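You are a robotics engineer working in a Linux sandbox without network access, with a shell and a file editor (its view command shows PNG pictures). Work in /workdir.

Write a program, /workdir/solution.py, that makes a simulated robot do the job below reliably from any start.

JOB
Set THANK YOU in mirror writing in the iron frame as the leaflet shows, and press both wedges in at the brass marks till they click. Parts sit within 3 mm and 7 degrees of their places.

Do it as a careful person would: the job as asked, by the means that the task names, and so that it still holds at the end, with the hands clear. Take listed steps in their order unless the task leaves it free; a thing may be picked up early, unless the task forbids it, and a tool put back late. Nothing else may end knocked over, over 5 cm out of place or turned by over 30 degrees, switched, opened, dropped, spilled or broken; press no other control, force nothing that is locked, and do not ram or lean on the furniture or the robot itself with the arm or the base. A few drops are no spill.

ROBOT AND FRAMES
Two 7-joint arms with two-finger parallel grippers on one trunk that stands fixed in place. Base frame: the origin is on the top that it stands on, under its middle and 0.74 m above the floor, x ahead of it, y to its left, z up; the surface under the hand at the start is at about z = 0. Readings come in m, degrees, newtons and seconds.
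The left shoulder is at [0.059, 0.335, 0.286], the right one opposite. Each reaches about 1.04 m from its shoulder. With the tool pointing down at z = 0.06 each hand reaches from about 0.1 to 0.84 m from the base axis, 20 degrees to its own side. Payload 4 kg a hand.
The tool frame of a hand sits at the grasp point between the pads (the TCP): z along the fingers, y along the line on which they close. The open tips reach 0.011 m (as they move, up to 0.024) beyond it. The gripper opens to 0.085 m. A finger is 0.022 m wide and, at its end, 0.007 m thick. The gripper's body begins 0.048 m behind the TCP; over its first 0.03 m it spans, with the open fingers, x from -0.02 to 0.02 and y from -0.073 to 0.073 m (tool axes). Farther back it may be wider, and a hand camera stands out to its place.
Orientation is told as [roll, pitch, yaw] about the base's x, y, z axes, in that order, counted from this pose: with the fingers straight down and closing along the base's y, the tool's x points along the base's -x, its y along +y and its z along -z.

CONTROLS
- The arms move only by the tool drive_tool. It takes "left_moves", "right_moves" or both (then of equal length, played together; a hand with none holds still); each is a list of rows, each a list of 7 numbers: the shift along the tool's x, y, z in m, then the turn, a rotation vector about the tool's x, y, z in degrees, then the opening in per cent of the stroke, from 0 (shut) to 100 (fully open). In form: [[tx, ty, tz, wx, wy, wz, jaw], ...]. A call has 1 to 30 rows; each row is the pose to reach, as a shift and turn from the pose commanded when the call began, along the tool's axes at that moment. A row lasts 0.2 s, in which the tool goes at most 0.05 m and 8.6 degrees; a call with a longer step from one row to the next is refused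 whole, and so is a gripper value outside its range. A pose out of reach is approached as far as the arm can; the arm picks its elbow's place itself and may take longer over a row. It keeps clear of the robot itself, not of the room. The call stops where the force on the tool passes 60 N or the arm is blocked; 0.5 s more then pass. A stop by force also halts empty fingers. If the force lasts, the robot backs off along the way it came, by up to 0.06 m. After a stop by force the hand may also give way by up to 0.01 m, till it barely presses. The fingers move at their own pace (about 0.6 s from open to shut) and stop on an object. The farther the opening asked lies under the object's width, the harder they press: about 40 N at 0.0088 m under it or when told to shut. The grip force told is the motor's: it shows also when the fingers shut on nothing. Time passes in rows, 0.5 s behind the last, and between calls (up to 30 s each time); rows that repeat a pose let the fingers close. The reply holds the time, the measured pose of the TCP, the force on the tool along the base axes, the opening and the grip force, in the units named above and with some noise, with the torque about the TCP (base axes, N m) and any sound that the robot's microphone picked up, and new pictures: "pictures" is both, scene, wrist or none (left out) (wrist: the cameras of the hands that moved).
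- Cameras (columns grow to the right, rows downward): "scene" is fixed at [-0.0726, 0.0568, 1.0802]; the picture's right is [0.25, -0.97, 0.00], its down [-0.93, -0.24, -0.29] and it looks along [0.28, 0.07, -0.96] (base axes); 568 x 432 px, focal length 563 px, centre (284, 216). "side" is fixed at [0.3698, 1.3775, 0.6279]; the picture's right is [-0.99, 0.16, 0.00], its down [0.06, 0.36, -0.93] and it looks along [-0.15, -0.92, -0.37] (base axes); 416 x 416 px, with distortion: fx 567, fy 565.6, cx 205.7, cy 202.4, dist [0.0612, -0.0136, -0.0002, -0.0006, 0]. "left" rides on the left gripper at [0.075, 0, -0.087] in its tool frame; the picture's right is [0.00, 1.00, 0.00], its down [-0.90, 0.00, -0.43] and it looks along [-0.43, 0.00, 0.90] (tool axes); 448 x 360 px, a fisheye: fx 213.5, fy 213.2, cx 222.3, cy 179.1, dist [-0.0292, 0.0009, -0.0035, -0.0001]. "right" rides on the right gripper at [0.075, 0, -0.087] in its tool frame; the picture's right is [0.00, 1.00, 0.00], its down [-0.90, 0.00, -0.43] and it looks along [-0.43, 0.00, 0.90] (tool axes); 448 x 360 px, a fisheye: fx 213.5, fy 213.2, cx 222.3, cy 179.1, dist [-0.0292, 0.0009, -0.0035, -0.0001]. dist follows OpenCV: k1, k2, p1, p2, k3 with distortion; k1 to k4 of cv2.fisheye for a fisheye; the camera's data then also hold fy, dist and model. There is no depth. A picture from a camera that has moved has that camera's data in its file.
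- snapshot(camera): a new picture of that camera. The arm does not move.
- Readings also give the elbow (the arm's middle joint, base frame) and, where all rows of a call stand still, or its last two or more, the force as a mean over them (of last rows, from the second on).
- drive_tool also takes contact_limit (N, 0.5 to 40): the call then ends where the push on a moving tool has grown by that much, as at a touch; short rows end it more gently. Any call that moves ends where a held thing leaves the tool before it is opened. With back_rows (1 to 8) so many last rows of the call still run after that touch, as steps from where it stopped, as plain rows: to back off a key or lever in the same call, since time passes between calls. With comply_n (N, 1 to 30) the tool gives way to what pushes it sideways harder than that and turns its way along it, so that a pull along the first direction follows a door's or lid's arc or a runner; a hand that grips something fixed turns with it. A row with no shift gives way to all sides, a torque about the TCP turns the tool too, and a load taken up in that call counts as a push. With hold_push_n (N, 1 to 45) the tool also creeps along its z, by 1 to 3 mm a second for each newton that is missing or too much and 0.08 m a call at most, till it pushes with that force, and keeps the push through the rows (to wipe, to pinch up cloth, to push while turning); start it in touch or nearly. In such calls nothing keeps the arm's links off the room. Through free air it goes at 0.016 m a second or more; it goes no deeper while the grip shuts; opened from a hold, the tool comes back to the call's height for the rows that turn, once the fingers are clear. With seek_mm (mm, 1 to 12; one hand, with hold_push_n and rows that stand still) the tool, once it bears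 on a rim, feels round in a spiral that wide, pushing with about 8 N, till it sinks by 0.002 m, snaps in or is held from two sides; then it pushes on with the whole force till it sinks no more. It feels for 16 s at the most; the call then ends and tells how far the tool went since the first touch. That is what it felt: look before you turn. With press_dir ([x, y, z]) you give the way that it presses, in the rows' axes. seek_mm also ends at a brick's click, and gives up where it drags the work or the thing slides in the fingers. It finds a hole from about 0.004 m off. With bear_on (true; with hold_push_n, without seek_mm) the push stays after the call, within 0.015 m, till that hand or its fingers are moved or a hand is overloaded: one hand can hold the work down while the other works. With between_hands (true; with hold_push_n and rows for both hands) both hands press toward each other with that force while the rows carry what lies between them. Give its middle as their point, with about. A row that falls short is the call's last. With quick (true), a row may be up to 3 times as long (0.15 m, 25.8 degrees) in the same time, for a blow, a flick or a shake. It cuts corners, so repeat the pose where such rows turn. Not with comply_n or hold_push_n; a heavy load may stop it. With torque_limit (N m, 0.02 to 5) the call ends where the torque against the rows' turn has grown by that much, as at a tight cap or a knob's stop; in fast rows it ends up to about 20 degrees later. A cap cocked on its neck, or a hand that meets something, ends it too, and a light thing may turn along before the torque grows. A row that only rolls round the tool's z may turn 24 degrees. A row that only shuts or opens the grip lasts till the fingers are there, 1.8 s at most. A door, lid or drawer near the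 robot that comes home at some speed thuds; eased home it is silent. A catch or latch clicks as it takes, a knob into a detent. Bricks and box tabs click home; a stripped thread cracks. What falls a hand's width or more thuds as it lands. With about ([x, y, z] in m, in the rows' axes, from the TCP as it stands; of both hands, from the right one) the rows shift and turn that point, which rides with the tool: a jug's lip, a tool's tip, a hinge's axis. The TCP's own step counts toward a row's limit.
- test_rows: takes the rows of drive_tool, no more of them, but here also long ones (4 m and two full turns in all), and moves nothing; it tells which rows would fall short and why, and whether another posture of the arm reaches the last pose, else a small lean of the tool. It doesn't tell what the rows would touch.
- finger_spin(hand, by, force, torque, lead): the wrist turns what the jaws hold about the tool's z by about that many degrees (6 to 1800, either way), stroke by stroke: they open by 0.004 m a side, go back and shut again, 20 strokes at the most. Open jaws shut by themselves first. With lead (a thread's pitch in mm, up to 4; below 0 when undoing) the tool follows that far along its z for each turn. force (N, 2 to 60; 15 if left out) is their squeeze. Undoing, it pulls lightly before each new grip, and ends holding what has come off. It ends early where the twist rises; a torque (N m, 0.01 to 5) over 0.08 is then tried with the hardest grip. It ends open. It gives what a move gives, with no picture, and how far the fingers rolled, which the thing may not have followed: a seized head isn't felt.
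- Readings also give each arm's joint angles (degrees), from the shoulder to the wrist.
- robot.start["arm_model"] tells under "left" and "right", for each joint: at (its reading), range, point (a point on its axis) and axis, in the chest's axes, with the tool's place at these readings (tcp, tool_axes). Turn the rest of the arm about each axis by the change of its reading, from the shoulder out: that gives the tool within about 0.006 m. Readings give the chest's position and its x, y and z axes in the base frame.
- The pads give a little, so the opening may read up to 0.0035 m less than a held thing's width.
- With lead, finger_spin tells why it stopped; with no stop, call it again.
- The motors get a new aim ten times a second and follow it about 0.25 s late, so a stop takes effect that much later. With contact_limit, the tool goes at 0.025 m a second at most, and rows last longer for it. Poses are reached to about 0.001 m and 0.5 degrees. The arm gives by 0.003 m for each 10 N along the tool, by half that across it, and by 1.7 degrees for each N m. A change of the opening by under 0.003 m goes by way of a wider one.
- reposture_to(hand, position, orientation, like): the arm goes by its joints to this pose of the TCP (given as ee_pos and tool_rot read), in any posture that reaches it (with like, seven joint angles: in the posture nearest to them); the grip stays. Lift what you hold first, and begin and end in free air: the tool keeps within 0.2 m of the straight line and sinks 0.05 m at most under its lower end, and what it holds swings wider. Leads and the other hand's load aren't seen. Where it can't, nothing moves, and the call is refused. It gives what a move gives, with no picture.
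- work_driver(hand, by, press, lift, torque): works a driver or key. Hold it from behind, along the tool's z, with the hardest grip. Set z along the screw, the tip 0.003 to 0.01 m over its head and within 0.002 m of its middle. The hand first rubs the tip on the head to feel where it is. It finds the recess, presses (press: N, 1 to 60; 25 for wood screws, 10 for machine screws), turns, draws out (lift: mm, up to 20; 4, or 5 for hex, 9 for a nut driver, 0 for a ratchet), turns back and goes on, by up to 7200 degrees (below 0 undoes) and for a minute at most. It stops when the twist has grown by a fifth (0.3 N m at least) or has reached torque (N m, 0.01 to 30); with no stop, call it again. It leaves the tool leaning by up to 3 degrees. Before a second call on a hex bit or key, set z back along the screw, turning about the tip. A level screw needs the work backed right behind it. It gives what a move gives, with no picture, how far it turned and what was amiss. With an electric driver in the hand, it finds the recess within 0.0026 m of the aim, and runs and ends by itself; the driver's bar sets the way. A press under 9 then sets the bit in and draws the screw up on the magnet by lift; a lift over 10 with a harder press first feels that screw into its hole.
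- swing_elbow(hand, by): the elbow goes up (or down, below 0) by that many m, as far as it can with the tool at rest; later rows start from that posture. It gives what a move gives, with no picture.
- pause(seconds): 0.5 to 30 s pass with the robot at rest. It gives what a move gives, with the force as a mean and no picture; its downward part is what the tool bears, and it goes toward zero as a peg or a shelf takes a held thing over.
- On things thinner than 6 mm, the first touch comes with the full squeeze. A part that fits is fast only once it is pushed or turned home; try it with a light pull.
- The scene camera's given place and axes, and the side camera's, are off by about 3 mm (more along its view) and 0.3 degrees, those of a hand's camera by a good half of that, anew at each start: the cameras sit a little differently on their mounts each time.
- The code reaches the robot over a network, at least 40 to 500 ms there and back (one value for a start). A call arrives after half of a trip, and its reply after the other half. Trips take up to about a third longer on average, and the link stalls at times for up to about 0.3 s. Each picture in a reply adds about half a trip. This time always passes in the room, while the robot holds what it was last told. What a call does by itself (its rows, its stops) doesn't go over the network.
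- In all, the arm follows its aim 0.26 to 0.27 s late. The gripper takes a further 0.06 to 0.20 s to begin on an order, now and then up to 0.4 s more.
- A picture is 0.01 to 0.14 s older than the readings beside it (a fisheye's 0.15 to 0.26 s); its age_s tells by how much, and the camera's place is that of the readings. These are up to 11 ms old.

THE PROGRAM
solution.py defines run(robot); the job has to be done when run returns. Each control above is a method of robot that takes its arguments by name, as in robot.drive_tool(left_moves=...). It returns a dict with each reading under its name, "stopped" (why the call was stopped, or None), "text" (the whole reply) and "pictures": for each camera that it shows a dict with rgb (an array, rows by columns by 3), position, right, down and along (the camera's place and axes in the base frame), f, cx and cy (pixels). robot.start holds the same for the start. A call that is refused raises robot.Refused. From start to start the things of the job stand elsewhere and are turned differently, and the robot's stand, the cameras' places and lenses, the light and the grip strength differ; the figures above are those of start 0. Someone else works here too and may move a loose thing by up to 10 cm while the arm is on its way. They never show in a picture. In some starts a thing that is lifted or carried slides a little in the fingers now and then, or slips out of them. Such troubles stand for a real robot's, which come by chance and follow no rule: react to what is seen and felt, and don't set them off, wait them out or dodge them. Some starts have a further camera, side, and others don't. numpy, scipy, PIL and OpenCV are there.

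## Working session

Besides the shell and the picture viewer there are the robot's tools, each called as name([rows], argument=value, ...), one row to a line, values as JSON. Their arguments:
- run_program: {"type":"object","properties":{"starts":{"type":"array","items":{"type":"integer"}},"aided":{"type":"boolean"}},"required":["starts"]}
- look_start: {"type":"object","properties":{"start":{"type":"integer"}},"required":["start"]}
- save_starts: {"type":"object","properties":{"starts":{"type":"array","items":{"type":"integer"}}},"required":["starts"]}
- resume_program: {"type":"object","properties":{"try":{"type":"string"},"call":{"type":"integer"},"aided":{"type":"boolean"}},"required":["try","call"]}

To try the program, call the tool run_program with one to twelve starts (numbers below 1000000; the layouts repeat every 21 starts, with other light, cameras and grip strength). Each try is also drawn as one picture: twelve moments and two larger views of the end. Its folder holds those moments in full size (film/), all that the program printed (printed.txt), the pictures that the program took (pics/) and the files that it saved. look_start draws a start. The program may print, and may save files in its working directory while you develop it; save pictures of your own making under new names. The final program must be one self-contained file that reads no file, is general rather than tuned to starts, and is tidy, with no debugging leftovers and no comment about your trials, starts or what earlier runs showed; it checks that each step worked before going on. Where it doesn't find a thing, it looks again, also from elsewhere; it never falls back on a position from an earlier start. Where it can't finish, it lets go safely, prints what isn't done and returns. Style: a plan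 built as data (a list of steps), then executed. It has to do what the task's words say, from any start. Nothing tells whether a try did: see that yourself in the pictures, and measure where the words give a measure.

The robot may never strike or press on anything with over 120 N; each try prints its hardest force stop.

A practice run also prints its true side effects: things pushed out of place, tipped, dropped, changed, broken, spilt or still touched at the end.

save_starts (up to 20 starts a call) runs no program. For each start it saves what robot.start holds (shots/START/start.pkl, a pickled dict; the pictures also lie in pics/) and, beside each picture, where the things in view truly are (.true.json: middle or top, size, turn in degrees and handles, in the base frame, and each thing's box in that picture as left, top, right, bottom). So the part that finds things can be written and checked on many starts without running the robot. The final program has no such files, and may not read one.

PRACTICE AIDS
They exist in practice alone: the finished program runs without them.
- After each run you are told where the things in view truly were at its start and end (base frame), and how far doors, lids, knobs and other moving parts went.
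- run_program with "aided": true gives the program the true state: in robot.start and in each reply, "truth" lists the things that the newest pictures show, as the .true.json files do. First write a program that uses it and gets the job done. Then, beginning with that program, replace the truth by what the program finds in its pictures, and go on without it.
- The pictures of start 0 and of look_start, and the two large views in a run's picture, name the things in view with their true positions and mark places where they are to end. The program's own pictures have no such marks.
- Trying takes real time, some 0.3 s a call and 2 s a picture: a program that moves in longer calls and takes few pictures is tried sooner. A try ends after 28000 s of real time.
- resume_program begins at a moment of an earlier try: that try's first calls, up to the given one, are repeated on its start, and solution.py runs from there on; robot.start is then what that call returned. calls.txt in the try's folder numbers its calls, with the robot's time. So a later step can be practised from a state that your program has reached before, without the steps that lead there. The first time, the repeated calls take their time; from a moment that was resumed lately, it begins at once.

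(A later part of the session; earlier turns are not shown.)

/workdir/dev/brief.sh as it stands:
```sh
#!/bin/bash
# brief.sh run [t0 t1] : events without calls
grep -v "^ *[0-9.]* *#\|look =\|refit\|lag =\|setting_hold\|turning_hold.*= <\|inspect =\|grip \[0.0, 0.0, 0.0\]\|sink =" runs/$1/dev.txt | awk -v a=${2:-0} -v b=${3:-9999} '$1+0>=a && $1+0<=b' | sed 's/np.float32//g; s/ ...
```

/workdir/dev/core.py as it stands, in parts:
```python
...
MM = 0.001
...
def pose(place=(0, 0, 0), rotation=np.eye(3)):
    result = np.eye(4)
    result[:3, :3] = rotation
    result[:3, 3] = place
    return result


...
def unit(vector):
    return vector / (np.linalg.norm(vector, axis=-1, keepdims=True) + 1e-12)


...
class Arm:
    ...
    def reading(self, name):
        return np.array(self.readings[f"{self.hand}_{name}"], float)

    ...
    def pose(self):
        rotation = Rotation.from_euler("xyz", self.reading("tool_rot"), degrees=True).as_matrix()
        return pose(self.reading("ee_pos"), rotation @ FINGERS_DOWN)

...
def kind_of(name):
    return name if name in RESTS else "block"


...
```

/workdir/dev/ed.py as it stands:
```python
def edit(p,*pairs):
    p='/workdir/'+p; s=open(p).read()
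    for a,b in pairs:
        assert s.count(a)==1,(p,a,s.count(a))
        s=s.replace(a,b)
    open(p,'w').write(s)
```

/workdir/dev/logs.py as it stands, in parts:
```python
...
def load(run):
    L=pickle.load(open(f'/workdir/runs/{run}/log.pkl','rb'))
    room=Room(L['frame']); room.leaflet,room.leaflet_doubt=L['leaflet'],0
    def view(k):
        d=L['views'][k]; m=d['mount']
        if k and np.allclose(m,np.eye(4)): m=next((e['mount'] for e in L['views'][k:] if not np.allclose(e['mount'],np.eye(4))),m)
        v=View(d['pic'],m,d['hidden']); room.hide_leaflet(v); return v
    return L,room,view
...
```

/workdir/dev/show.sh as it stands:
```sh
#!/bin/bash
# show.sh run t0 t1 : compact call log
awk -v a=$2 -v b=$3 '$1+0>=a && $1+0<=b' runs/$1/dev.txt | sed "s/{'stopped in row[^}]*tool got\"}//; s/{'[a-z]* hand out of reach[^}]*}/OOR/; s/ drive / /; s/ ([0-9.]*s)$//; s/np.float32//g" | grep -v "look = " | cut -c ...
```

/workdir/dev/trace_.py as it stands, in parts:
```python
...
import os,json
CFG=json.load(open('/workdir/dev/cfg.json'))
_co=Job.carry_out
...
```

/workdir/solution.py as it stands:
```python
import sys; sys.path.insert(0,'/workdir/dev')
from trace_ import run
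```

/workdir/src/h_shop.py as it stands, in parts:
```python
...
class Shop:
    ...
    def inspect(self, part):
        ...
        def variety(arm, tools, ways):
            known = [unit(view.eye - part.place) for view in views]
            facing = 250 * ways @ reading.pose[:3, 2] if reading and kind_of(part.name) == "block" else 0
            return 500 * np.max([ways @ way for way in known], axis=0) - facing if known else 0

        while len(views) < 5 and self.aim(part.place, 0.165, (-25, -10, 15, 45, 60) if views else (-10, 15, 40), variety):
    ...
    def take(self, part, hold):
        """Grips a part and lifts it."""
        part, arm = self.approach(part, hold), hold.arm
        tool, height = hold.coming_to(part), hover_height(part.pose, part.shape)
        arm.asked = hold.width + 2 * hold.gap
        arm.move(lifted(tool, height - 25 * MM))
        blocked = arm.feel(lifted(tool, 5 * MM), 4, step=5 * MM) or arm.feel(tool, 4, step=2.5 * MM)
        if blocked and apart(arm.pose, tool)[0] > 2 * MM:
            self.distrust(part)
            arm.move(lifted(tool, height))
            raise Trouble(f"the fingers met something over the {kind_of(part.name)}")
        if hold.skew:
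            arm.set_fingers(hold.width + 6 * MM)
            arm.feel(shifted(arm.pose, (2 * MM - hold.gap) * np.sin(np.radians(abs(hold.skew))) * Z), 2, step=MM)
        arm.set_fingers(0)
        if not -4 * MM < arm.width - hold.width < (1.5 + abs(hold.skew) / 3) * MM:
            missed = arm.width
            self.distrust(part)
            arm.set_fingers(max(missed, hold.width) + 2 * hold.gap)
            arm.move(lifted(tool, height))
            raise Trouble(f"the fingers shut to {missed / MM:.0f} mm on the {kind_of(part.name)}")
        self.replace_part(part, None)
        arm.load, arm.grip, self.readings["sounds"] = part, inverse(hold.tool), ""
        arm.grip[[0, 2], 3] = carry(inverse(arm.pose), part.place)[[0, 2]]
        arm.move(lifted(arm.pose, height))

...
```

```bash
cd /workdir && python - <<'EOF'
import sys; sys.path.insert(0,'/workdir/dev'); from core import *
print({k:(2e3*v.half).round(1).tolist() for k,v in SHAPES.items()})
EOF
bash dev/brief.sh 024_start1011 474 540 140; sed -n 84,314p src/f_parts.py
```

```text
{'T': [20.0, 25.0, 23.0], 'H': [22.0, 25.0, 23.0], 'A': [23.0, 25.0, 23.0], 'N': [21.0, 25.0, 23.0], 'K': [23.0, 25.0, 23.0], 'Y': [23.0, 25.0, 23.0], 'O': [22.0, 25.0, 23.0], 'U': [21.0, 25.0, 23.0], 'E': [20.0, 25.0, 23.0], 'R': [21.0, 25.0, 23.0], 'heart': [22.0, 25.0, 23.0], 'bar': [109.0, 12.0, 14.0], 'wedge': [24.0, 9.0, 28.0]}
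 475.3 > carry_out A at 0, 30 mm
 475.3 > inspect <N [-46.7, 160.7, 11.5] yaw107.6 t180 m0.03 l0.00>
 490.3   read block thorough [47, 48] <Y [-45.8, 160.1, 11.5] yaw0.0 t90 m0.05 l0.02>
 498.1   read block thorough [47, 48, 49] <U [-45.5, 159.0, 11.5] yaw-72.0 t180 m0.04 l0.07>
 507.2   read block thorough [47, 48, 49, 50] <Y [-45.8, 160.0, 11.5] yaw0.0 t90 m0.04 l0.01>
 515.8   read block thorough [47, 48, 49, 50, 51] <Y [-45.8, 160.0, 11.5] yaw0.0 t90 m0.04 l0.01>
 515.8 > take <Y [-45.8, 160.0, 11.5] yaw0.0 t90 m0.04 l0.01> <right w25 g6 a[0.97, 0.0, 0.26] p[-21.0, 0.0, -1.0] ->[135.0, -35.0, 20.5]>
 537.4 > put_down [135.0, -35.0, 20.5]
    """The nearest pose in which a shape lies flat at this height."""
    axis = np.abs(frame[2, :3]).argmax()
    up = frame[:3, axis] * np.sign(frame[2, axis])
    rotation = turn(unit(np.cross(up, Z)), angle_between(up, Z)) @ frame[:3, :3]
    return pose((*frame[:2, 3], level + shape.half[axis]), rotation)


def misfit(patches, shape, frame):
    left, whole = sum(patch.mismatch(shape, frame) for patch in patches)
    return left / (whole + 1e-6)


def slide(patches, shape, frame, stages):
    """Fits a shape that stays flat on what it rests on."""
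    scale = np.degrees(MM / np.linalg.norm(shape.half * np.sqrt(1 - np.minimum(frame[2, :3] ** 2, 1))))
    return descend(patches, shape, lambda values: pose(frame[:3, 3] + values * (MM, MM, 0),
                                                       turn(Z, values[2] * scale) @ frame[:3, :3]), 3, stages)


def tumble(patches, shape, frame, stages):
    """Fits a shape that may lie in any way."""
    scale = np.append([1, 1, 1], np.degrees(MM / np.sqrt(shape.radius ** 2 - shape.half ** 2)))
    return descend(patches, shape, lambda values: frame @ nudge(values * scale), 6, stages)


class Finder:
    """Reads parts out of pictures, by drawing their shapes and comparing."""

    def __init__(self, room, perch=0.0):
        self.room, self.perch = room, perch

    def seat(self, shape, frame):
        return resting(shape, frame, max(self.room.level(frame[:3, 3]), self.perch))

    def doubt(self, part, known):
        """By how much a reading counts less if nothing there holds the part as it is read."""
        boxes = self.room.ground() + self.room.fittings() + [other.box for other in known]
        gaps = np.sort([part.gap_to([other]) for other in boxes])
        return 1.15 + min(0.15 * (max(abs(gaps[0]) / MM - 1.5, 0) + max(gaps[1] / MM - 2, 0)), 1)

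    def patches(self, views, shape, frame, known, count=3, margin=9 * MM):
        """Patches of the views that show this spot best, from ways as different as can be."""
        others = self.room.scenery(frame[:3, 3]) + [(part.shape, part.pose) for part in known]
        offsets = np.array([view.eye - frame[:3, 3] for view in views])
        shares = np.array([view.sample(view.valid, carry(frame, shape.corners)[None])[1].mean() for view in views])
        worth = (shares > 0.3) * shares ** 2 * np.maximum(unit(offsets)[:, 2], 0.2) / (offsets ** 2).sum(1)
        patches, least = [], 0.06 * worth.max()
        while len(patches) < count and worth.max() > least:
            k = worth.argmax()
            patch, worth[k] = Patch(views[k], shape, frame, margin, others), 0
            if patch.share > 0.4:
                patches.append(patch)
                worth *= np.clip(np.linalg.norm(unit(offsets) - unit(offsets[k]), axis=1) / 0.6, 0.3, 1) ** 2
        return patches

    def lying(self, patches, name, frame, stages=SHARP):
        """The reading of a part as flat on its support."""
        shape = SHAPES[name]
        frame = slide(patches, shape, self.seat(shape, frame), stages)
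        return Part(name, frame, misfit(patches, shape, frame))

    def leaning(self, patches, name, frame, known):
        """The reading of a part in any pose."""
        shape = SHAPES[name]
        frame = tumble(patches, shape, frame, COARSE[:1] + SHARP)
        distance, angle = apart(frame, self.seat(shape, frame))
        if angle < 5 and distance < 4 * MM:
            return self.lying(patches, name, frame)
        part = Part(name, frame, misfit(patches, shape, frame), flat=False)
        return replace(part, misfit=part.misfit * self.doubt(part, known))

    def leanings(self, shape, frame):
        """Poses in which a thing near the board's edge may lean on it."""
        x, y, _ = self.room.local(frame[:3, 3]) / MM
        (left, right), (near, far) = BOARD
        result = []
        for beyond, outward in ((left - x, -X), (x - right, X), (near - y, -Y), (y - far, Y)):
            outward = self.room.table[:3, :3] @ outward
            reach = np.abs(outward @ frame[:3, :3]) @ shape.half
            if abs(beyond) * MM < reach + 10 * MM:
                rotation = turn(np.cross(Z, outward), min(25, np.degrees(0.7 * BOARD_TOP / reach))) @ frame[:3, :3]
                result.append(pose((*frame[:2, 3], np.abs(rotation[2]) @ shape.half), rotation))
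        return result

    def faces(self, patches, body, turns, flat):
        """Every sign on a block's body in each of these turns, the best match first."""
        trials = []
        for name, rotation in itertools.product(SIGNS, turns):
            if len(symmetries(name)) == 1 or tuple(rotation[:, 0]) > (0, 0, 0):
                frame = body @ pose(rotation=rotation) @ pose(RELIEF / 2 * Z)
                frame = self.seat(SHAPES[name], frame) if flat else frame
                trials.append(Part(name, frame, misfit(patches, SHAPES[name], frame), flat))
        return sorted(trials, key=fit_of)

    def block_readings(self, patches, start, known, thorough):
        plain = [patch.plain() for patch in patches]

        def best(frames):
            return min(frames, key=lambda frame: misfit(plain, CUBE, frame))

        start = slide(plain, CUBE, start, COARSE[:1])
        flat = slide(plain, CUBE, best([start @ pose(rotation=turn(Z, yaw)) for yaw in range(0, 180, 10)]), COARSE)
        upright = [rotation for rotation in CUBE_TURNS if rotation[2, 2] == 1]
        trials = self.faces(patches[:2], flat, CUBE_TURNS if thorough else upright, True)
        readings = [self.lying(patches, trial.name, trial.pose) for trial in trials[:3]]
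        if not thorough:
            return readings + [self.lying(patches, "O", flat @ pose(rotation=turn(X, 180)))]
        starts = [flat] + [lean for yaw in (0, 30, 60) for lean in self.leanings(CUBE, flat @ pose(rotation=turn(Z, yaw)))]
        free = best([tumble(plain, CUBE, frame, COARSE) for frame in starts])
        if apart(free, flat)[1] > 6 or apart(free, flat)[0] > 4 * MM:
            readings += [self.leaning(patches, trial.name, trial.pose, known)
                         for trial in self.faces(patches[:2], free, CUBE_TURNS, False)[:3]]
        first = min(readings, key=fit_of)
        trials = self.faces(patches, first.pose @ pose(-RELIEF / 2 * Z), CUBE_TURNS, first.flat)
        rival = next(trial for trial in trials if differ(trials[0], trial))
        return readings + [self.lying(patches, trial.name, trial.pose) if first.flat else
                           self.leaning(patches, trial.name, trial.pose, known) for trial in (trials[0], rival)]

    def plain_readings(self, patches, name, start, known, thorough):
        shape, readings = SHAPES[name], []
        for rest, odds in RESTS[name]:
            frames = [self.seat(shape, start @ pose(rotation=turn(Z, yaw) @ rest))
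                      for yaw in (range(0, 180, 15) if name == "wedge" else [0])]
            frame = slide(patches, shape, min(frames, key=lambda frame: misfit(patches, shape, frame)), COARSE)
            ends = [frame, pose(frame[:3, 3], HALF_TURN @ frame[:3, :3])]
            for flat in ends[:2 if name == "wedge" and rest[2, 2] ** 2 < 0.5 else 1]:
                found = [self.lying(patches, name, flat)]
                if thorough:
                    found += [self.leaning(patches, name, lean, known) for lean in [flat, *self.leanings(shape, flat)]]
                readings += [replace(part, misfit=part.misfit * odds) for part in found]
        return readings

    def readings(self, kind, place, yaw, views, known, thorough):
        shape = SHAPES.get(kind, CUBE)
        start = self.seat(shape, pose(place, turn(Z, yaw)))
        patches = self.patches(views, shape, start, known, 3 + thorough, (10 if kind == "block" else 14) * MM)
        if not patches:
            return []
        readings = (self.block_readings(patches, start, known, thorough) if kind == "block" else
                    self.plain_readings(patches, kind, start, known, thorough))
        for part in (part for part in readings if part.flat):
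            part.misfit *= self.doubt(part, known) if self.perch else 1
            part.flat = not self.perch and part.gap_to(self.room.ground()) > -1.5 * MM
        return readings

    def read(self, kind, place, yaw, views, known, thorough=False):
        """The best reading of a thing of this kind at this spot, or None."""
        readings = sorted((part for perch in [0.0, *self.room.perches(place)]
                           for part in Finder(self.room, perch).readings(kind, place, yaw, views, known, thorough)), key=fit_of)
        if not readings:
            return None
        part = readings[0]
        rival = next((other.misfit for other in readings if differ(part, other)), 1)
        return replace(part, lead=rival / part.misfit - 1, views=list(views))

    def refit(self, part, view, known):
        """A known part as a new view shows it, or None if it is not in that view."""
        patches = self.patches([view], part.shape, part.pose, known)
        if not patches:
            return None
        frame = slide(patches, part.shape, part.pose, COARSE[:1] + SHARP)
        return replace(part, pose=frame, misfit=misfit(patches, part.shape, frame), views=[*part.views, view])

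    def discover(self, colours, views, known):
        """The parts that a map of colours shows and that are not known yet."""
        found = []
        colours.erase([part.box for part in known] + self.room.marks())
        colours.erase(self.room.holders(), up_to=PALE)
        for suspects in itertools.islice(colours.spots(), 80):
            readings = [self.read(*suspect, views, known + found) for suspect in suspects]
            part = min(filter(None, readings), key=fit_of, default=None)
            if part and part.misfit < 0.7:
                found.append(part)
                colours.erase([part.box])
        return found


class ColourMap:
    """An area of the table from above, merged from several views: warmth, greenness, and strength of the colours
    that parts have (which blue and green are not)."""

    def __init__(self, views, room, area, height=17 * MM):
        xs, ys = (np.arange(low - 0.06, high + 0.06, 2 * MM) for low, high in area)
        self.grid, self.layers = plane(room.table, xs, ys, height), []
        self.fresh = np.pad(np.ones((len(ys) - 60, len(xs) - 60), np.uint8), 30)
        for view in views:
            tint = view.channels[..., :2] * CHANNEL_WEIGHTS / (view.channels[..., 2:] + 15)
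            strength = np.hypot(np.maximum(tint[..., 0], 0), np.minimum(tint[..., 1], np.maximum(tint[..., 0], 0)))
            image = np.dstack([tint, np.clip(7 * strength - 1, 0, 1)])
            distance = np.linalg.norm(self.grid - view.eye, axis=-1)
            weight = view.sample(view.valid, self.grid)[1] * (distance < 0.45) * (view.eye[2] / distance ** 2) ** 4
            self.layers.append((view, image, view.project(self.grid).astype(np.float32), weight.astype(np.float32)))

    def erase(self, boxes, up_to=np.inf):
        """Takes out the colours, up to this strength, that lie within these boxes."""
        for view, image, _, _ in self.layers:
            outside = np.ones(image.shape[:2], np.uint8)
            for frame, half in boxes:
                view.blank(outside, box_corners(frame, half + 2 * MM))
            image[(outside == 0) & (np.linalg.norm(image[..., :2], axis=-1) < up_to)] = 0

    def merged(self):
        total = sum(cv2.remap(image, pixels, None, cv2.INTER_LINEAR) * weight[..., None]
                    for _, image, pixels, weight in self.layers)
        return total / (sum(layer[3] for layer in self.layers)[..., None] + 1e-6)

    def spots(self):
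        """For each spot of colour that is left, what it may be: kind, place and heading."""
        while True:
            colours = self.merged()
            strength = smooth(colours[..., 2], 2) * self.fresh
            row, column = np.unravel_index(strength.argmax(), strength.shape)
            if strength[row, column] < 0.35:
                return
            cv2.circle(self.fresh, (int(column), int(row)), 6, 0, -1)
            near = np.linalg.norm(self.grid - self.grid[row, column], axis=-1)
            weight = colours[..., 2] * (near < 15 * MM)
            place = np.tensordot(weight, self.grid, 2) / weight.sum()
            hue = np.degrees(np.arctan2(colours[..., 1], colours[..., 0]))
            brown = (hue > -48) & (hue < -12) & (colours[..., 2] > 0.4) & (near < 0.12)
            brass = (hue > 8) & (hue < 45) & (colours[..., 0] > 0.5)
            suspects = [("block", place, 0.0)]
            if np.sum(weight * brass) > 0.3 * weight.sum():
                suspects.append(("wedge", place, 0.0))
            if np.sum(weight * brown) > 0.5 * weight.sum():
                labels, _ = ndimage.label(brown)
                points = self.grid[labels == np.bincount(labels.ravel(), (weight * brown).ravel()).argmax()]
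                along = np.linalg.eigh(np.cov(points.T, bias=True))[1][:, -1]
                ends = np.percentile((points - points.mean(0)) @ along, (2, 98))
                suspects.append(("bar", points.mean(0) + along * ends.mean(), heading(along)))
            yield suspects
```

```bash
cd /workdir && python - <<'EOF'
import sys,re; sys.path.insert(0,'dev'); from ed import edit
edit('src/h_shop.py',('''        if not -4 * MM < arm.width - hold.width < (1.5 + abs(hold.skew) / 3) * MM:''','''        if not -4 < (arm.width - hold.width) / MM < (1.5 if part.upright else 3.5) + abs(hold.skew) / 3:'''),
('''            known = [unit(view.eye - part.place) for view in views]
            facing = 250 * ways @ reading.pose[:3, 2] if reading and kind_of(part.name) == "block" else 0
            return 500 * np.max([ways @ way for way in known], axis=0) - facing if known else 0
''','''            likeness = np.max([np.full(len(ways), -1)] + [ways @ unit(view.eye - part.place) for view in views], axis=0)
            facing = ways @ reading.pose[:3, 2] if reading and kind_of(part.name) == "block" else 0
            return 500 * (likeness + (likeness > 0.96)) - 250 * facing
'''))
import json; c=json.load(open('dev/cfg.json')); c.pop('until'); json.dump(c,open('dev/cfg.json','w'))
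EOF
python dev/build.py; cat dev/dryall.sh; timeout 570 bash dev/dryall.sh 2>&1 | tail -30 | cut -c1-200
```

```text
2191 lines
cd /workdir; python dev/build.py || exit; export OMP_NUM_THREADS=1 OPENBLAS_NUM_THREADS=1
timeout 570 python dev/dry.py 0 1 2 3 4 5 6 7 8 9 10 > /tmp/a.txt 2>&1 & timeout 570 python dev/dry.py 11 12 13 14 15 16 17 18 19 20 >/tmp/b.txt 2>&1; wait; cat /tmp/a.txt /tmp/b.txt | grep -v '^  *File\|\^\^\|~~\|^$' | cut -c1-200
2191 lines
0 OK  14 sim 563 cpu 20 flips N H H T U bumps []
1 OK  15 sim 553 cpu 28 flips T U U heart heart bumps []
2 OK  15 sim 548 cpu 18 flips T T heart Y bar bumps []
3 OK  15 sim 560 cpu 20 flips A A O wedge wedge bumps []
4 OK  15 sim 555 cpu 21 flips H T U Y bar bumps []
5 OK  14 sim 616 cpu 22 flips K N A U O wedge wedge bumps []
6 OK  16 sim 574 cpu 18 flips K A T bar wedge wedge bumps []
7 OK  14 sim 551 cpu 16 flips N N T O heart bumps []
8 OK  15 sim 651 cpu 25 flips K N N U bar bar wedge wedge bumps []
9 OK  15 sim 479 cpu 13 flips bar heart bar bumps []
10 OK  14 sim 594 cpu 19 flips K K N U wedge bumps []
11 OK  14 sim 609 cpu 22 flips K N N Y heart bar bumps []
12 OK  15 sim 540 cpu 20 flips K O heart heart bar bumps []
13 OK  14 sim 553 cpu 17 flips U O Y bar wedge bumps []
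14 OK  15 sim 424 cpu 6 flips Y bumps []
15 OK  15 sim 560 cpu 20 flips K N heart U Y bumps []
16 OK  15 sim 476 cpu 9 flips N heart bar bumps []
17 OK  14 sim 486 cpu 11 flips U O wedge bumps []
18 OK  15 sim 509 cpu 18 flips K H H bar bumps []
19 OK  14 sim 622 cpu 21 flips N A U heart bar bar bar bumps []
20 OK  15 sim 547 cpu 14 flips T heart Y heart bar bumps []
```

run_program(starts=[63,64,65,66,67,68,69,70,71,72], aided=true)

```text
start 63: the program ran to its end; ended at 893 s after 513 calls; force stops 0; side effects: none; picture: runs/028_start63/film.png
truly, at the start (base frame, m): letter t block middle [0.13, 0.24, 0.012], turned 66.0 degrees; letter h block middle [0.458, 0.284, 0.011], turned -152.0 degrees; letter a block middle [0.245, 0.225, 0.021], turned 42.0 degrees; letter n block middle [0.176, 0.129, 0.015], turned -77.0 degrees; letter k block middle [0.115, 0.163, 0.012], turned 122.0 degrees; spacing bar middle [0.379, 0.349, 0.016], turned 7.0 degrees; heart block middle [0.4, -0.001, 0.021], turned -159.0 degrees; letter y block middle [0.204, -0.042, 0.021], turned 61.0 degrees; letter o block middle [0.389, 0.286, 0.021], turned 115.0 degrees; letter u block middle [0.212, 0.322, 0.021], turned -143.0 degrees; heart block middle [0.284, -0.161, 0.021], turned -156.0 degrees; spacing bar middle [0.42, -0.169, 0.016], turned 3.0 degrees; brass wedge middle [0.344, 0.218, 0.023], turned -162.0 degrees; brass wedge middle [0.393, 0.105, 0.023], turned -155.0 degrees; type setting leaflet middle [0.573, 0.109, 0.133], turned -90.0 degrees; iron type frame middle [0.298, 0.109, 0.017], turned -90.0 degrees
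truly, at the end (base frame, m): letter t block middle [0.328, 0.065, 0.026], turned -90.0 degrees; letter h block middle [0.328, 0.086, 0.026], turned 90.0 degrees; letter a block middle [0.328, 0.109, 0.026], turned -90.0 degrees; letter n block middle [0.328, 0.131, 0.026], turned 90.0 degrees; letter k block middle [0.328, 0.153, 0.026], turned -90.0 degrees; spacing bar middle [0.31, 0.109, 0.021], turned 90.0 degrees; heart block middle [0.291, 0.154, 0.026], turned -90.0 degrees; letter y block middle [0.291, 0.089, 0.026], turned -90.0 degrees; letter o block middle [0.291, 0.111, 0.026], turned -90.0 degrees; letter u block middle [0.291, 0.132, 0.026], turned -90.0 degrees; heart block middle [0.291, 0.066, 0.026], turned -90.0 degrees; spacing bar middle [0.272, 0.109, 0.021], turned 90.0 degrees; brass wedge middle [0.261, 0.081, 0.028], turned 90.0 degrees; brass wedge middle [0.261, 0.137, 0.028], turned 90.0 degrees
real 1210 views 83

start 64: the program ran to its end; ended at 948 s after 494 calls; force stops 0; side effects: none; picture: runs/028_start64/film.png
truly, at the start (base frame, m): letter t block middle [0.475, -0.122, 0.021], turned -158.0 degrees; letter h block middle [0.128, 0.05, 0.021], turned -167.0 degrees; letter a block middle [0.289, -0.272, 0.012], turned -23.0 degrees; letter n block middle [0.361, -0.256, 0.021], turned 49.0 degrees; letter k block middle [0.419, -0.304, 0.021], turned -164.0 degrees; spacing bar middle [0.255, 0.095, 0.016], turned -166.0 degrees; heart block middle [0.58, -0.179, 0.021], turned 150.0 degrees; letter y block middle [0.291, 0.014, 0.021], turned -83.0 degrees; letter o block middle [0.373, 0.038, 0.021], turned 156.0 degrees; letter u block middle [0.438, 0.014, 0.013], turned 120.0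 degrees; heart block middle [0.49, -0.433, 0.011], turned -174.0 degrees; spacing bar middle [0.498, -0.215, 0.016], turned 119.0 degrees; brass wedge middle [0.378, -0.038, 0.023], turned 139.0 degrees; brass wedge middle [0.436, -0.101, 0.023], turned 20.0 degrees; type setting leaflet middle [0.557, 0.054, 0.133], turned -45.0 degrees; letter r block middle [0.473, -0.356, 0.021], turned -45.0 degrees
truly, at the end (base frame, m): letter t block middle [0.398, -0.146, 0.026], turned -45.0 degrees; letter h block middle [0.383, -0.131, 0.026], turned 135.0 degrees; letter a block middle [0.367, -0.115, 0.026], turned -45.0 degrees; letter n block middle [0.351, -0.099, 0.026], turned -45.0 degrees; letter k block middle [0.336, -0.084, 0.026], turned -45.0 degrees; spacing bar middle [0.328, -0.155, 0.021], turned -45.0 degrees; heart block middle [0.309, -0.11, 0.026], turned -45.0 degrees; letter y block middle [0.356, -0.156, 0.026], turned -45.0 degrees; letter o block middle [0.34, -0.14, 0.026], turned 135.0 degrees; letter u block middle [0.325, -0.125, 0.026], turned -45.0 degrees; heart block middle [0.372, -0.172, 0.026], turned -45.0 degrees; spacing bar middle [0.353, -0.128, 0.021], turned -45.0 degrees; brass wedge middle [0.339, -0.182, 0.028], turned -45.0 degrees; brass wedge middle [0.3, -0.142, 0.028], turned -45.0 degrees
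819 wedge at -28, -37 mm: the wedge looks different from near by
real 1300 views 84

start 65: the program ran to its end; ended at 343 s after 183 calls; force stops 0; side effects: none; picture: runs/028_start65/film.png
truly, at the start (base frame, m): letter t block middle [0.385, 0.061, 0.01], turned 71.0 degrees; letter h block middle [0.432, -0.05, 0.021], turned -69.0 degrees; letter a block middle [0.216, -0.23, 0.012], turned 64.0 degrees; letter n block middle [0.463, -0.17, 0.021], turned 13.0 degrees; letter k block middle [0.167, -0.038, 0.021], turned 128.0 degrees; spacing bar middle [0.187, 0.12, 0.015], turned 0.0 degrees; heart block middle [0.61, -0.265, 0.021], turned 28.0 degrees; letter y block middle [0.192, -0.299, 0.012], turned -132.0 degrees; letter o block middle [0.305, 0.057, 0.021], turned 33.0 degrees; letter u block middle [0.245, 0.013, 0.021], turned 121.0 degrees; heart block middle [0.246, -0.18, 0.021], turned 113.0 degrees; spacing bar middle [0.289, -0.302, 0.007], turned 136.0 degrees; brass wedge middle [0.301, -0.037, 0.023], turned 111.0 degrees; brass wedge middle [0.44, -0.103, 0.023], turned 162.0 degrees; type setting leaflet middle [0.556, 0.05, 0.133], turned -45.0 degrees; letter r block middle [0.473, -0.356, 0.021], turned -45.0 degrees
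truly, at the end (base frame, m): letter t block middle [0.216, -0.074, 0.019], turned -133.0 degrees; letter h block middle [0.383, -0.132, 0.026], turned 135.0 degrees; letter a block middle [0.367, -0.116, 0.026], turned -45.0 degrees; letter n block middle [0.351, -0.1, 0.026], turned -45.0 degrees; letter k block middle [0.335, -0.084, 0.026], turned -45.0 degrees; spacing bar middle [0.187, 0.12, 0.015], turned 1.0 degrees; heart block middle [0.61, -0.265, 0.021], turned 28.0 degrees; letter y block middle [0.192, -0.299, 0.012], turned -132.0 degrees; letter o block middle [0.305, 0.057, 0.021], turned 33.0 degrees; letter u block middle [0.245, 0.014, 0.021], turned 121.0 degrees; heart block middle [0.246, -0.18, 0.021], turned 113.0 degrees; spacing bar middle [0.289, -0.302, 0.007], turned 136.0 degrees; brass wedge middle [0.301, -0.037, 0.023], turned 111.0 degrees; brass wedge middle [0.44, -0.103, 0.023], turned 162.0 degrees; letter e block middle [0.169, 0.033, 0.021], turned -45.0 degrees; iron type frame middle [0.346, -0.136, 0.017], turned -45.0 degrees
306 T at 44, 30 mm: there is no clear way for the left hand
311 T at 44, 30 mm: there is no clear way for the left hand
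316 T at 44, 30 mm: there is no clear way for the left hand
322 T at 44, 30 mm: there is no clear way for the left hand
327 T at 44, 30 mm: there is no clear way for the left hand
332 T at 44, 30 mm: there is no clear way for the left hand
338 T at 44, 30 mm: there is no clear way for the left hand
343 T at 44, 30 mm: there is no clear way for the left hand
343 there is no clear way for the left hand
343 there is no clear way for the left hand
343 not done: T at 44, 30 mm
343 not done: bar at 0, 11 mm
343 not done: heart at -44, -7 mm
343 not done: U at -23, -7 mm
343 not done: O at -1, -7 mm
343 not done: Y at 21, -7 mm
343 not done: heart at 44, -7 mm
343 not done: bar at 0, -26 mm
343 not done: wedge at -28, -37 mm
343 not done: wedge at 28, -37 mm
real 559 views 34

start 66: the program ran to its end; ended at 1151 s after 647 calls; force stops 0; side effects: none; picture: runs/028_start66/film.png
truly, at the start (base frame, m): letter t block middle [0.12, -0.139, 0.012], turned 3.0 degrees; letter h block middle [0.205, -0.205, 0.012], turned -135.0 degrees; letter a block middle [0.427, 0.011, 0.012], turned 60.0 degrees; letter n block middle [0.254, -0.252, 0.012], turned 94.0 degrees; letter k block middle [0.46, -0.166, 0.021], turned 149.0 degrees; spacing bar middle [0.295, 0.1, 0.016], turned -23.0 degrees; heart block middle [0.617, -0.274, 0.021], turned 152.0 degrees; letter y block middle [0.281, -0.022, 0.021], turned 24.0 degrees; letter o block middle [0.098, -0.091, 0.012], turned -20.0 degrees; letter u block middle [0.211, 0.126, 0.021], turned 143.0 degrees; heart block middle [0.498, -0.229, 0.021], turned 121.0 degrees; spacing bar middle [0.35, -0.409, 0.007], turned 48.0 degrees; brass wedge middle [0.373, -0.024, 0.023], turned -63.0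 degrees; brass wedge middle [0.53, -0.081, 0.005], turned 129.0 degrees; type setting leaflet middle [0.545, 0.063, 0.133], turned -45.0 degrees; iron type frame middle [0.346, -0.136, 0.017], turned -45.0 degrees
truly, at the end (base frame, m): letter t block middle [0.398, -0.146, 0.026], turned -45.0 degrees; letter h block middle [0.383, -0.131, 0.026], turned 135.0 degrees; letter a block middle [0.367, -0.115, 0.026], turned -45.0 degrees; letter n block middle [0.351, -0.099, 0.026], turned 135.0 degrees; letter k block middle [0.335, -0.084, 0.026], turned -45.0 degrees; spacing bar middle [0.353, -0.128, 0.021], turned 135.0 degrees; heart block middle [0.371, -0.172, 0.026], turned -45.0 degrees; letter y block middle [0.355, -0.156, 0.026], turned -45.0 degrees; letter o block middle [0.34, -0.14, 0.026], turned -45.0 degrees; letter u block middle [0.324, -0.125, 0.026], turned -45.0 degrees; heart block middle [0.309, -0.11, 0.026], turned -45.0 degrees; spacing bar middle [0.328, -0.155, 0.021], turned -45.0 degrees; brass wedge middle [0.3, -0.143, 0.028], turned 135.0 degrees; brass wedge middle [0.339, -0.182, 0.028], turned -45.0 degrees
346 A at 0, 30 mm: the right hand did not get to its goal (it fell short)
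472 H at 23, 30 mm: the fingers shut to 0 mm on the block
482 H at 23, 30 mm: the block is not as it was seen
real 1585 views 113

start 67: the program ran to its end; ended at 1061 s after 586 calls; force stops 0; side effects: none; picture: runs/028_start67/film.png
truly, at the start (base frame, m): letter t block middle [0.202, -0.177, 0.013], turned 107.0 degrees; letter h block middle [0.275, -0.251, 0.011], turned 31.0 degrees; letter a block middle [0.385, -0.367, 0.012], turned 45.0 degrees; letter n block middle [0.492, -0.184, 0.021], turned -105.0 degrees; letter k block middle [0.126, -0.011, 0.021], turned -11.0 degrees; spacing bar middle [0.063, -0.089, 0.007], turned 36.0 degrees; heart block middle [0.199, -0.233, 0.012], turned -60.0 degrees; letter y block middle [0.228, -0.283, 0.012], turned -170.0 degrees; letter o block middle [0.26, -0.088, 0.021], turned 160.0 degrees; letter u block middle [0.172, -0.137, 0.013], turned 148.0 degrees; heart block middle [0.43, -0.31, 0.021], turned 171.0 degrees; spacing bar middle [0.6, -0.268, 0.016], turned -94.0 degrees; brass wedge middle [0.325, 0.006, 0.023], turned -129.0 degrees; brass wedge middle [0.397, -0.074, 0.023], turned -10.0 degrees; letter r block middle [0.473, -0.356, 0.021], turned -45.0 degrees; type setting leaflet middle [0.552, 0.036, 0.133], turned -47.0 degrees
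truly, at the end (base frame, m): letter t block middle [0.398, -0.147, 0.026], turned -45.0 degrees; letter h block middle [0.383, -0.131, 0.026], turned -45.0 degrees; letter a block middle [0.367, -0.115, 0.026], turned -45.0 degrees; letter n block middle [0.351, -0.1, 0.026], turned 135.0 degrees; letter k block middle [0.335, -0.084, 0.026], turned -45.0 degrees; spacing bar middle [0.353, -0.128, 0.021], turned 135.0 degrees; heart block middle [0.309, -0.11, 0.026], turned -45.0 degrees; letter y block middle [0.355, -0.156, 0.026], turned -45.0 degrees; letter o block middle [0.339, -0.14, 0.026], turned 135.0 degrees; letter u block middle [0.324, -0.125, 0.026], turned -45.0 degrees; heart block middle [0.371, -0.172, 0.026], turned -45.0 degrees; spacing bar middle [0.327, -0.155, 0.021], turned -45.0 degrees; brass wedge middle [0.339, -0.182, 0.028], turned 135.0 degrees; brass wedge middle [0.299, -0.143, 0.028], turned 135.0 degrees
663 U at -23, -7 mm: the block has slipped out of the fingers
real 1517 views 96

start 68: the program ran to its end; ended at 954 s after 566 calls; force stops 0; side effects: none; picture: runs/028_start68/film.png
truly, at the start (base frame, m): letter t block middle [0.403, 0.285, 0.021], turned 145.0 degrees; letter h block middle [0.14, 0.124, 0.012], turned 101.0 degrees; letter a block middle [0.139, -0.028, 0.012], turned 175.0 degrees; letter n block middle [0.158, 0.055, 0.012], turned 124.0 degrees; letter k block middle [0.194, 0.356, 0.021], turned -35.0 degrees; spacing bar middle [0.279, 0.287, 0.016], turned 25.0 degrees; heart block middle [0.194, 0.145, 0.021], turned 135.0 degrees; letter y block middle [0.423, -0.041, 0.021], turned 127.0 degrees; letter o block middle [0.456, 0.319, 0.016], turned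 96.0 degrees; letter u block middle [0.312, 0.42, 0.013], turned 168.0 degrees; heart block middle [0.194, -0.058, 0.021], turned -166.0 degrees; spacing bar middle [0.269, -0.277, 0.007], turned 119.0 degrees; brass wedge middle [0.331, 0.225, 0.023], turned 107.0 degrees; brass wedge middle [0.458, 0.096, 0.005], turned 90.0 degrees; iron type frame middle [0.298, 0.109, 0.017], turned -90.0 degrees; type board middle [0.318, 0.109, 0.009], turned -90.0 degrees
truly, at the end (base frame, m): letter t block middle [0.328, 0.065, 0.026], turned -90.0 degrees; letter h block middle [0.328, 0.086, 0.026], turned -90.0 degrees; letter a block middle [0.328, 0.109, 0.026], turned -90.0 degrees; letter n block middle [0.328, 0.131, 0.026], turned -90.0 degrees; letter k block middle [0.328, 0.153, 0.026], turned -90.0 degrees; spacing bar middle [0.309, 0.11, 0.021], turned -90.0 degrees; heart block middle [0.291, 0.154, 0.026], turned -90.0 degrees; letter y block middle [0.291, 0.089, 0.026], turned -90.0 degrees; letter o block middle [0.291, 0.111, 0.026], turned -90.0 degrees; letter u block middle [0.291, 0.132, 0.026], turned -90.0 degrees; heart block middle [0.291, 0.066, 0.026], turned -90.0 degrees; spacing bar middle [0.271, 0.109, 0.021], turned -90.0 degrees; brass wedge middle [0.261, 0.137, 0.028], turned -90.0 degrees; brass wedge middle [0.261, 0.081, 0.028], turned -90.0 degrees
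750 wedge at -28, -37 mm: the wedge looks different from near by
real 1386 views 94

start 69: the program ran to its end; ended at 1251 s after 702 calls; force stops 0; side effects: none; picture: runs/028_start69/film.png
truly, at the start (base frame, m): letter t block middle [0.278, 0.253, 0.021], turned -7.0 degrees; letter h block middle [0.205, 0.23, 0.021], turned -64.0 degrees; letter a block middle [0.461, -0.039, 0.013], turned -88.0 degrees; letter n block middle [0.395, -0.196, 0.012], turned -106.0 degrees; letter k block middle [0.135, 0.254, 0.012], turned -78.0 degrees; spacing bar middle [0.167, 0.029, 0.013], turned -161.0 degrees; heart block middle [0.311, -0.212, 0.012], turned -147.0 degrees; letter y block middle [0.39, 0.145, 0.021], turned 166.0 degrees; letter o block middle [0.345, 0.363, 0.021], turned 162.0 degrees; letter u block middle [0.132, 0.202, 0.012], turned 147.0 degrees; heart block middle [0.274, 0.211, 0.021], turned -62.0 degrees; spacing bar middle [0.143, -0.082, 0.007], turned -132.0 degrees; brass wedge middle [0.458, 0.176, 0.005], turned -88.0 degrees; brass wedge middle [0.433, 0.031, 0.023], turned -179.0 degrees; type setting leaflet middle [0.573, 0.109, 0.133], turned -90.0 degrees; letter e block middle [0.293, 0.354, 0.021], turned -90.0 degrees
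truly, at the end (base frame, m): letter t block middle [0.328, 0.065, 0.026], turned -90.0 degrees; letter h block middle [0.328, 0.086, 0.026], turned 90.0 degrees; letter a block middle [0.328, 0.109, 0.026], turned -90.0 degrees; letter n block middle [0.328, 0.132, 0.026], turned -90.0 degrees; letter k block middle [0.328, 0.154, 0.026], turned -90.0 degrees; spacing bar middle [0.271, 0.109, 0.021], turned -90.0 degrees; heart block middle [0.291, 0.065, 0.026], turned -90.0 degrees; letter y block middle [0.291, 0.088, 0.026], turned -90.0 degrees; letter o block middle [0.291, 0.111, 0.026], turned 90.0 degrees; letter u block middle [0.291, 0.132, 0.026], turned -90.0 degrees; heart block middle [0.291, 0.154, 0.026], turned -90.0 degrees; spacing bar middle [0.309, 0.11, 0.021], turned 90.0 degrees; brass wedge middle [0.261, 0.081, 0.028], turned 90.0 degrees; brass wedge middle [0.261, 0.137, 0.028], turned -90.0 degrees
413 H at 23, 30 mm: the block has slipped out of the fingers
654 U at -23, -7 mm: the block has slipped out of the fingers
900 heart at 44, -7 mm: the block has moved
real 1701 views 121

start 70: the program ran to its end; ended at 1080 s after 579 calls; force stops 0; side effects: none; picture: runs/028_start70/film.png
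truly, at the start (base frame, m): letter t block middle [0.117, 0.017, 0.021], turned -48.0 degrees; letter h block middle [0.206, 0.068, 0.021], turned -15.0 degrees; letter a block middle [0.472, -0.222, 0.021], turned 21.0 degrees; letter n block middle [0.221, -0.192, 0.011], turned -81.0 degrees; letter k block middle [0.253, -0.27, 0.012], turned -117.0 degrees; spacing bar middle [0.289, 0.026, 0.016], turned 168.0 degrees; heart block middle [0.28, -0.235, 0.017], turned 165.0 degrees; letter y block middle [0.586, -0.274, 0.021], turned 23.0 degrees; letter o block middle [0.093, -0.12, 0.012], turned 88.0 degrees; letter u block middle [0.192, -0.253, 0.012], turned 142.0 degrees; heart block middle [0.264, -0.079, 0.021], turned 57.0 degrees; spacing bar middle [0.565, -0.162, 0.016], turned 125.0 degrees; brass wedge middle [0.516, -0.084, 0.014], turned 134.0 degrees; brass wedge middle [0.462, -0.174, 0.023], turned -93.0 degrees; letter r block middle [0.473, -0.356, 0.021], turned -45.0 degrees; type setting leaflet middle [0.561, 0.049, 0.133], turned -45.0 degrees
truly, at the end (base frame, m): letter t block middle [0.398, -0.147, 0.026], turned -45.0 degrees; letter h block middle [0.383, -0.131, 0.026], turned -45.0 degrees; letter a block middle [0.367, -0.115, 0.026], turned -45.0 degrees; letter n block middle [0.351, -0.099, 0.026], turned 135.0 degrees; letter k block middle [0.335, -0.084, 0.026], turned -45.0 degrees; spacing bar middle [0.353, -0.128, 0.021], turned -45.0 degrees; heart block middle [0.371, -0.172, 0.026], turned -45.0 degrees; letter y block middle [0.355, -0.156, 0.026], turned -45.0 degrees; letter o block middle [0.339, -0.14, 0.026], turned -45.0 degrees; letter u block middle [0.324, -0.125, 0.026], turned -45.0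 degrees; heart block middle [0.309, -0.11, 0.026], turned -45.0 degrees; spacing bar middle [0.327, -0.155, 0.021], turned -45.0 degrees; brass wedge middle [0.339, -0.182, 0.028], turned -45.0 degrees; brass wedge middle [0.299, -0.143, 0.028], turned 135.0 degrees
real 1466 views 101

start 71: the program ran to its end; ended at 1161 s after 686 calls; force stops 0; side effects: none; picture: runs/028_start71/film.png
truly, at the start (base frame, m): letter t block middle [0.501, -0.136, 0.021], turned 158.0 degrees; letter h block middle [0.409, -0.073, 0.021], turned 114.0 degrees; letter a block middle [0.308, 0.088, 0.021], turned -6.0 degrees; letter n block middle [0.644, -0.187, 0.011], turned 172.0 degrees; letter k block middle [0.206, -0.364, 0.012], turned -172.0 degrees; spacing bar middle [0.188, -0.156, 0.006], turned -31.0 degrees; heart block middle [0.569, -0.317, 0.021], turned 168.0 degrees; letter y block middle [0.389, -0.325, 0.021], turned -39.0 degrees; letter o block middle [0.532, -0.219, 0.021], turned -100.0 degrees; letter u block middle [0.107, -0.043, 0.021], turned -153.0 degrees; heart block middle [0.282, -0.285, 0.012], turned -161.0 degrees; spacing bar middle [0.457, -0.219, 0.016], turned -144.0 degrees; brass wedge middle [0.442, -0.004, 0.005], turned 123.0 degrees; brass wedge middle [0.512, -0.076, 0.014], turned -36.0 degrees; type setting leaflet middle [0.54, 0.058, 0.133], turned -45.0 degrees; iron type frame middle [0.346, -0.136, 0.017], turned -45.0 degrees
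truly, at the end (base frame, m): letter t block middle [0.398, -0.146, 0.026], turned -45.0 degrees; letter h block middle [0.383, -0.131, 0.026], turned -45.0 degrees; letter a block middle [0.367, -0.115, 0.026], turned -45.0 degrees; letter n block middle [0.351, -0.099, 0.026], turned 135.0 degrees; letter k block middle [0.335, -0.084, 0.026], turned -45.0 degrees; spacing bar middle [0.328, -0.155, 0.021], turned 135.0 degrees; heart block middle [0.309, -0.11, 0.026], turned -45.0 degrees; letter y block middle [0.355, -0.156, 0.026], turned -45.0 degrees; letter o block middle [0.339, -0.14, 0.026], turned 135.0 degrees; letter u block middle [0.324, -0.125, 0.026], turned -45.0 degrees; heart block middle [0.371, -0.172, 0.026], turned -45.0 degrees; spacing bar middle [0.354, -0.128, 0.021], turned -45.0 degrees; brass wedge middle [0.339, -0.182, 0.028], turned -45.0 degrees; brass wedge middle [0.299, -0.143, 0.028], turned 135.0 degrees
461 heart at -44, -7 mm: the fingers shut to 0 mm on the block
644 heart at 44, -7 mm: the block is not as it was seen
788 bar at 0, -26 mm: the bar has moved
1032 wedge at 28, -37 mm: the wedge has slipped out of the fingers
real 1613 views 119

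start 72: the program ran to its end; ended at 761 s after 473 calls; force stops 0; side effects: none; picture: runs/028_start72/film.png
truly, at the start (base frame, m): letter t block middle [0.21, -0.138, 0.021], turned 23.0 degrees; letter h block middle [0.283, -0.242, 0.012], turned 52.0 degrees; letter a block middle [0.525, -0.139, 0.021], turned 162.0 degrees; letter n block middle [0.417, -0.276, 0.021], turned -24.0 degrees; letter k block middle [0.457, -0.235, 0.021], turned 45.0 degrees; spacing bar middle [0.41, 0.012, 0.014], turned -55.0 degrees; heart block middle [0.482, -0.117, 0.021], turned 164.0 degrees; letter y block middle [0.583, -0.17, 0.021], turned 163.0 degrees; letter o block middle [0.276, -0.066, 0.021], turned 102.0 degrees; letter u block middle [0.168, -0.235, 0.012], turned -36.0 degrees; heart block middle [0.279, -0.383, 0.012], turned -8.0 degrees; spacing bar middle [0.605, -0.308, 0.014], turned -98.0 degrees; brass wedge middle [0.311, -0.017, 0.023], turned 16.0 degrees; brass wedge middle [0.409, -0.081, 0.023], turned 146.0 degrees; type setting leaflet middle [0.54, 0.058, 0.133], turned -45.0 degrees; letter r block middle [0.473, -0.356, 0.021], turned -45.0 degrees
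truly, at the end (base frame, m): letter t block middle [0.398, -0.146, 0.026], turned -45.0 degrees; letter h block middle [0.383, -0.131, 0.026], turned -45.0 degrees; letter a block middle [0.367, -0.115, 0.026], turned -45.0 degrees; letter n block middle [0.351, -0.099, 0.026], turned -45.0 degrees; letter k block middle [0.335, -0.084, 0.026], turned -45.0 degrees; spacing bar middle [0.353, -0.128, 0.021], turned 135.0 degrees; heart block middle [0.309, -0.11, 0.026], turned -45.0 degrees; letter y block middle [0.355, -0.156, 0.026], turned -45.0 degrees; letter o block middle [0.339, -0.14, 0.026], turned -45.0 degrees; letter u block middle [0.324, -0.125, 0.026], turned -45.0 degrees; heart block middle [0.371, -0.172, 0.026], turned -45.0 degrees; spacing bar middle [0.328, -0.155, 0.021], turned -45.0 degrees; brass wedge middle [0.339, -0.182, 0.028], turned -45.0 degrees; brass wedge middle [0.299, -0.143, 0.028], turned -45.0 degrees
real 1097 views 77
```

```bash
cd /workdir; bash dev/show.sh 028_start65 268 318 170; echo; bash dev/show.sh 028_start66 325 356 170
```

```text
 268.9   refit v29 <O [-110.4, 164.5, 11.5] yaw-173.6 t180 m0.11 l3.76>
 275.2     #154 l n27 c [-110.7, 164.1, 105.2] w85.1 F[0.3, 0.4, 0.3]   q[41,31,-22,120,61,41,55]
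 276.1     #155 l n1 c [-109.5, 165.0, 91.9] w85.1 F[1.0, 0.3, -0.2]   q[42,33,-21,120,63,40,53]
 277.1   read block thorough [29, 30] <T [-111.4, 167.3, 10.0] yaw0.0 t90 m0.04 l1.56>
 277.1   inspect = <T [-111.4, 167.3, 10.0] yaw0.0 t90 m0.04 l1.56>
 277.1   turning_hold <T [-111.4, 167.3, 10.0] yaw0.0 t90 m0.04 l1.56> = <left w25 g6 a[0.97, 0.0, 0.26] p[-19.0, 0.0, -9.0] ->[-135.0, -50.0, 19.0]>
 277.1 > take <T [-111.4, 167.3, 10.0] yaw0.0 t90 m0.04 l1.56> <left w25 g6 a[0.97, 0.0, 0.26] p[-19.0, 0.0, -9.0] ->[-135.0, -50.0, 19.0]>
 284.0     #158 l n8 c [-110.6, 157.9, 83.6] w85.1 F[0.6, -0.1, 0.3]   q[36,37,-23,107,38,49,46]
 285.1   refit v31 <T [-111.4, 166.9, 10.0] yaw0.0 t90 m0.02 l1.56>
 287.0     #161 l n3 c [-109.8, 158.1, 59.0] w36.8 F[-0.1, -0.5, 0.1]   q[37,40,-21,108,40,46,44]
 288.8     #162 l n6 c4 [-111.9, 157.8, 33.2] w36.8 F[-0.1, 0.3, 0.0]   q[38,43,-19,108,42,43,41]
 289.8     #163 l n2 c4 [-109.5, 158.3, 29.7] w36.8 F[0.0, 0.0, 0.4]   q[38,43,-19,108,43,42,41]
 291.0     #164 l n1 c [-109.5, 158.2, 29.8] w25.2 F[-0.3, 0.0, 0.5]   q[39,43,-18,108,43,42,40]
 292.4     #165 l n4 c [-109.2, 157.6, 85.8] w25.2 F[0.1, -0.4, 0.0]   q[36,37,-22,106,38,50,46]
 292.4 > put_down [-135.0, -50.0, 19.0]
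 294.6     #166 l n8 c [-135.6, -58.8, 83.3] w24.9 F[0.8, -0.1, 0.4]   q[62,42,-26,98,35,58,29]
 295.7   grip [-0.6, 0.0, 1.7] [0.0, 10.7, -0.0]
 297.4     #169 l n4 c [-135.3, -63.8, 68.5] w24.9 F[0.6, -1.1, 0.7]   q[71,48,-22,91,38,68,24]
 299.2     #170 l n6 c3 [-135.8, -62.5, 42.7] w24.9 F[-0.8, -0.6, 0.1]   q[71,51,-21,92,39,65,23]
 300.6     #171 l n10 c2 [-135.8, -62.8, 40.8] w24.9 F[0.8, 0.2, -0.3] TOUCH 4   q[71,51,-21,92,39,65,22]
 302.1     #172 l n1 c [-135.9, -62.9, 40.9] w36.5 F[1.8, -0.2, -0.1]   q[71,51,-21,92,39,65,22]
 303.7     #173 l n5 c [-135.2, -64.3, 95.7] w36.5 F[-0.4, -0.3, -0.1]   q[70,46,-23,90,36,71,26]
 303.7   let_go = <T [-135.8, -49.2, 21.6] yaw178.3 t90 m0.00 l0.00>
 304.5     #174 l n1 c [-135.0, -64.2, 95.2] w36.5 F[-0.1, 0.1, 0.6]   q[70,46,-23,90,36,71,26]
 305.5   read block  [33] <O [-135.8, -52.1, 20.5] yaw-91.4 t180 m0.07 l4.54>
 305.5 > inspect <T [-135.8, -49.2, 21.6] yaw178.3 t90 m0.00 l0.00>
 305.5 !! T at 44, 30 mm: there is no clear way for the left hand
 305.5 > recover
 311.1 > carry_out T at 44, 30 mm
 311.1 !! T at 44, 30 mm: there is no clear way for the left hand
 311.1 > recover
 316.3 > carry_out T at 44, 30 mm
 316.3 !! T at 44, 30 mm: there is no clear way for the left hand
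 316.3 > recover

 326.8     #162 r n15 c [328.3, 7.5, 91.5] w85.2 F[-1.0, 0.6, 0.3]   q[5,61,20,53,-14,93,12]
 327.9   read block thorough [36, 37, 38] <A [330.9, 10.4, 12.5] yaw-59.6 t90 m0.05 l0.92>
 327.9   inspect = <A [330.9, 10.4, 12.5] yaw-59.6 t90 m0.05 l0.92>
 327.9   turning_hold <A [330.9, 10.4, 12.5] yaw-59.6 t90 m0.05 l0.92> = <right w23 g6 a[0.0, 0.87, -0.5] p[0.0, -20.0, 11.0] ->[330.0, 10.0, 11.5]>
 327.9 > take <A [330.9, 10.4, 12.5] yaw-59.6 t90 m0.05 l0.92> <right w23 g6 a[0.0, 0.87, -0.5] p[0.0, -20.0, 11.0] ->[330.0, 10.0, 11.5]>
 334.9     #165 r n5 c [341.8, 16.0, 88.7] w85.2 F[0.8, -0.3, 0.4]   q[-1,69,20,38,-20,106,-1]
 336.0   refit v39 <A [330.7, 10.0, 12.5] yaw-59.5 t90 m0.08 l0.92>
 337.6     #168 r n3 c [341.3, 17.1, 61.2] w35.6 F[0.5, 0.6, -0.1]   q[0,70,20,40,-20,102,-1]
 339.3     #169 r n5 c4 [338.7, 15.3, 36.4] w35.6 F[0.0, -0.1, -0.3]   q[0,72,20,41,-20,99,-1]
 340.4     #170 r n2 c4 [341.3, 15.3, 33.2] w35.6 F[-0.3, -0.1, 0.2]   q[-1,72,20,40,-20,100,0]
 341.7     #171 r n1 c [340.9, 14.9, 32.9] w23.4 F[-0.5, 0.6, 1.0]   q[-1,72,20,40,-20,100,0]
 343.2     #172 r n4 c [340.9, 13.5, 87.2] w23.4 F[-0.6, -0.1, 0.2]   q[0,68,21,40,-21,105,0]
 343.2 > put_down [330.0, 10.0, 11.5]
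 345.7     #173 r n25 c [337.5, 16.0, 199.1] w23.4 F[-0.1, -0.1, -1.3]  OOR q[-7,63,-5,28,-2,118,-11]
 345.7 !! A at 0, 30 mm: the right hand did not get to its goal (it fell short)
 345.7 > recover
 346.9 > put_down [135.0, -35.0, 21.5]
 350.1     #175 r n10 c [138.1, -24.5, 88.1] w23.4 F[0.4, 0.1, -0.3]   q[12,46,-16,92,21,74,8]
 351.3   grip [0.0, 0.0, 0.0] [0.0, 0.0, 0.0]
 352.7     #178 r n2 c [133.2, -22.9, 70.3] w23.4 F[0.6, -0.4, 0.1]   q[13,48,-15,92,22,72,6]
 354.4     #179 r n5 c3 [136.0, -25.1, 45.8] w23.4 F[0.4, -0.4, -0.4]   q[13,50,-15,93,23,68,6]
```

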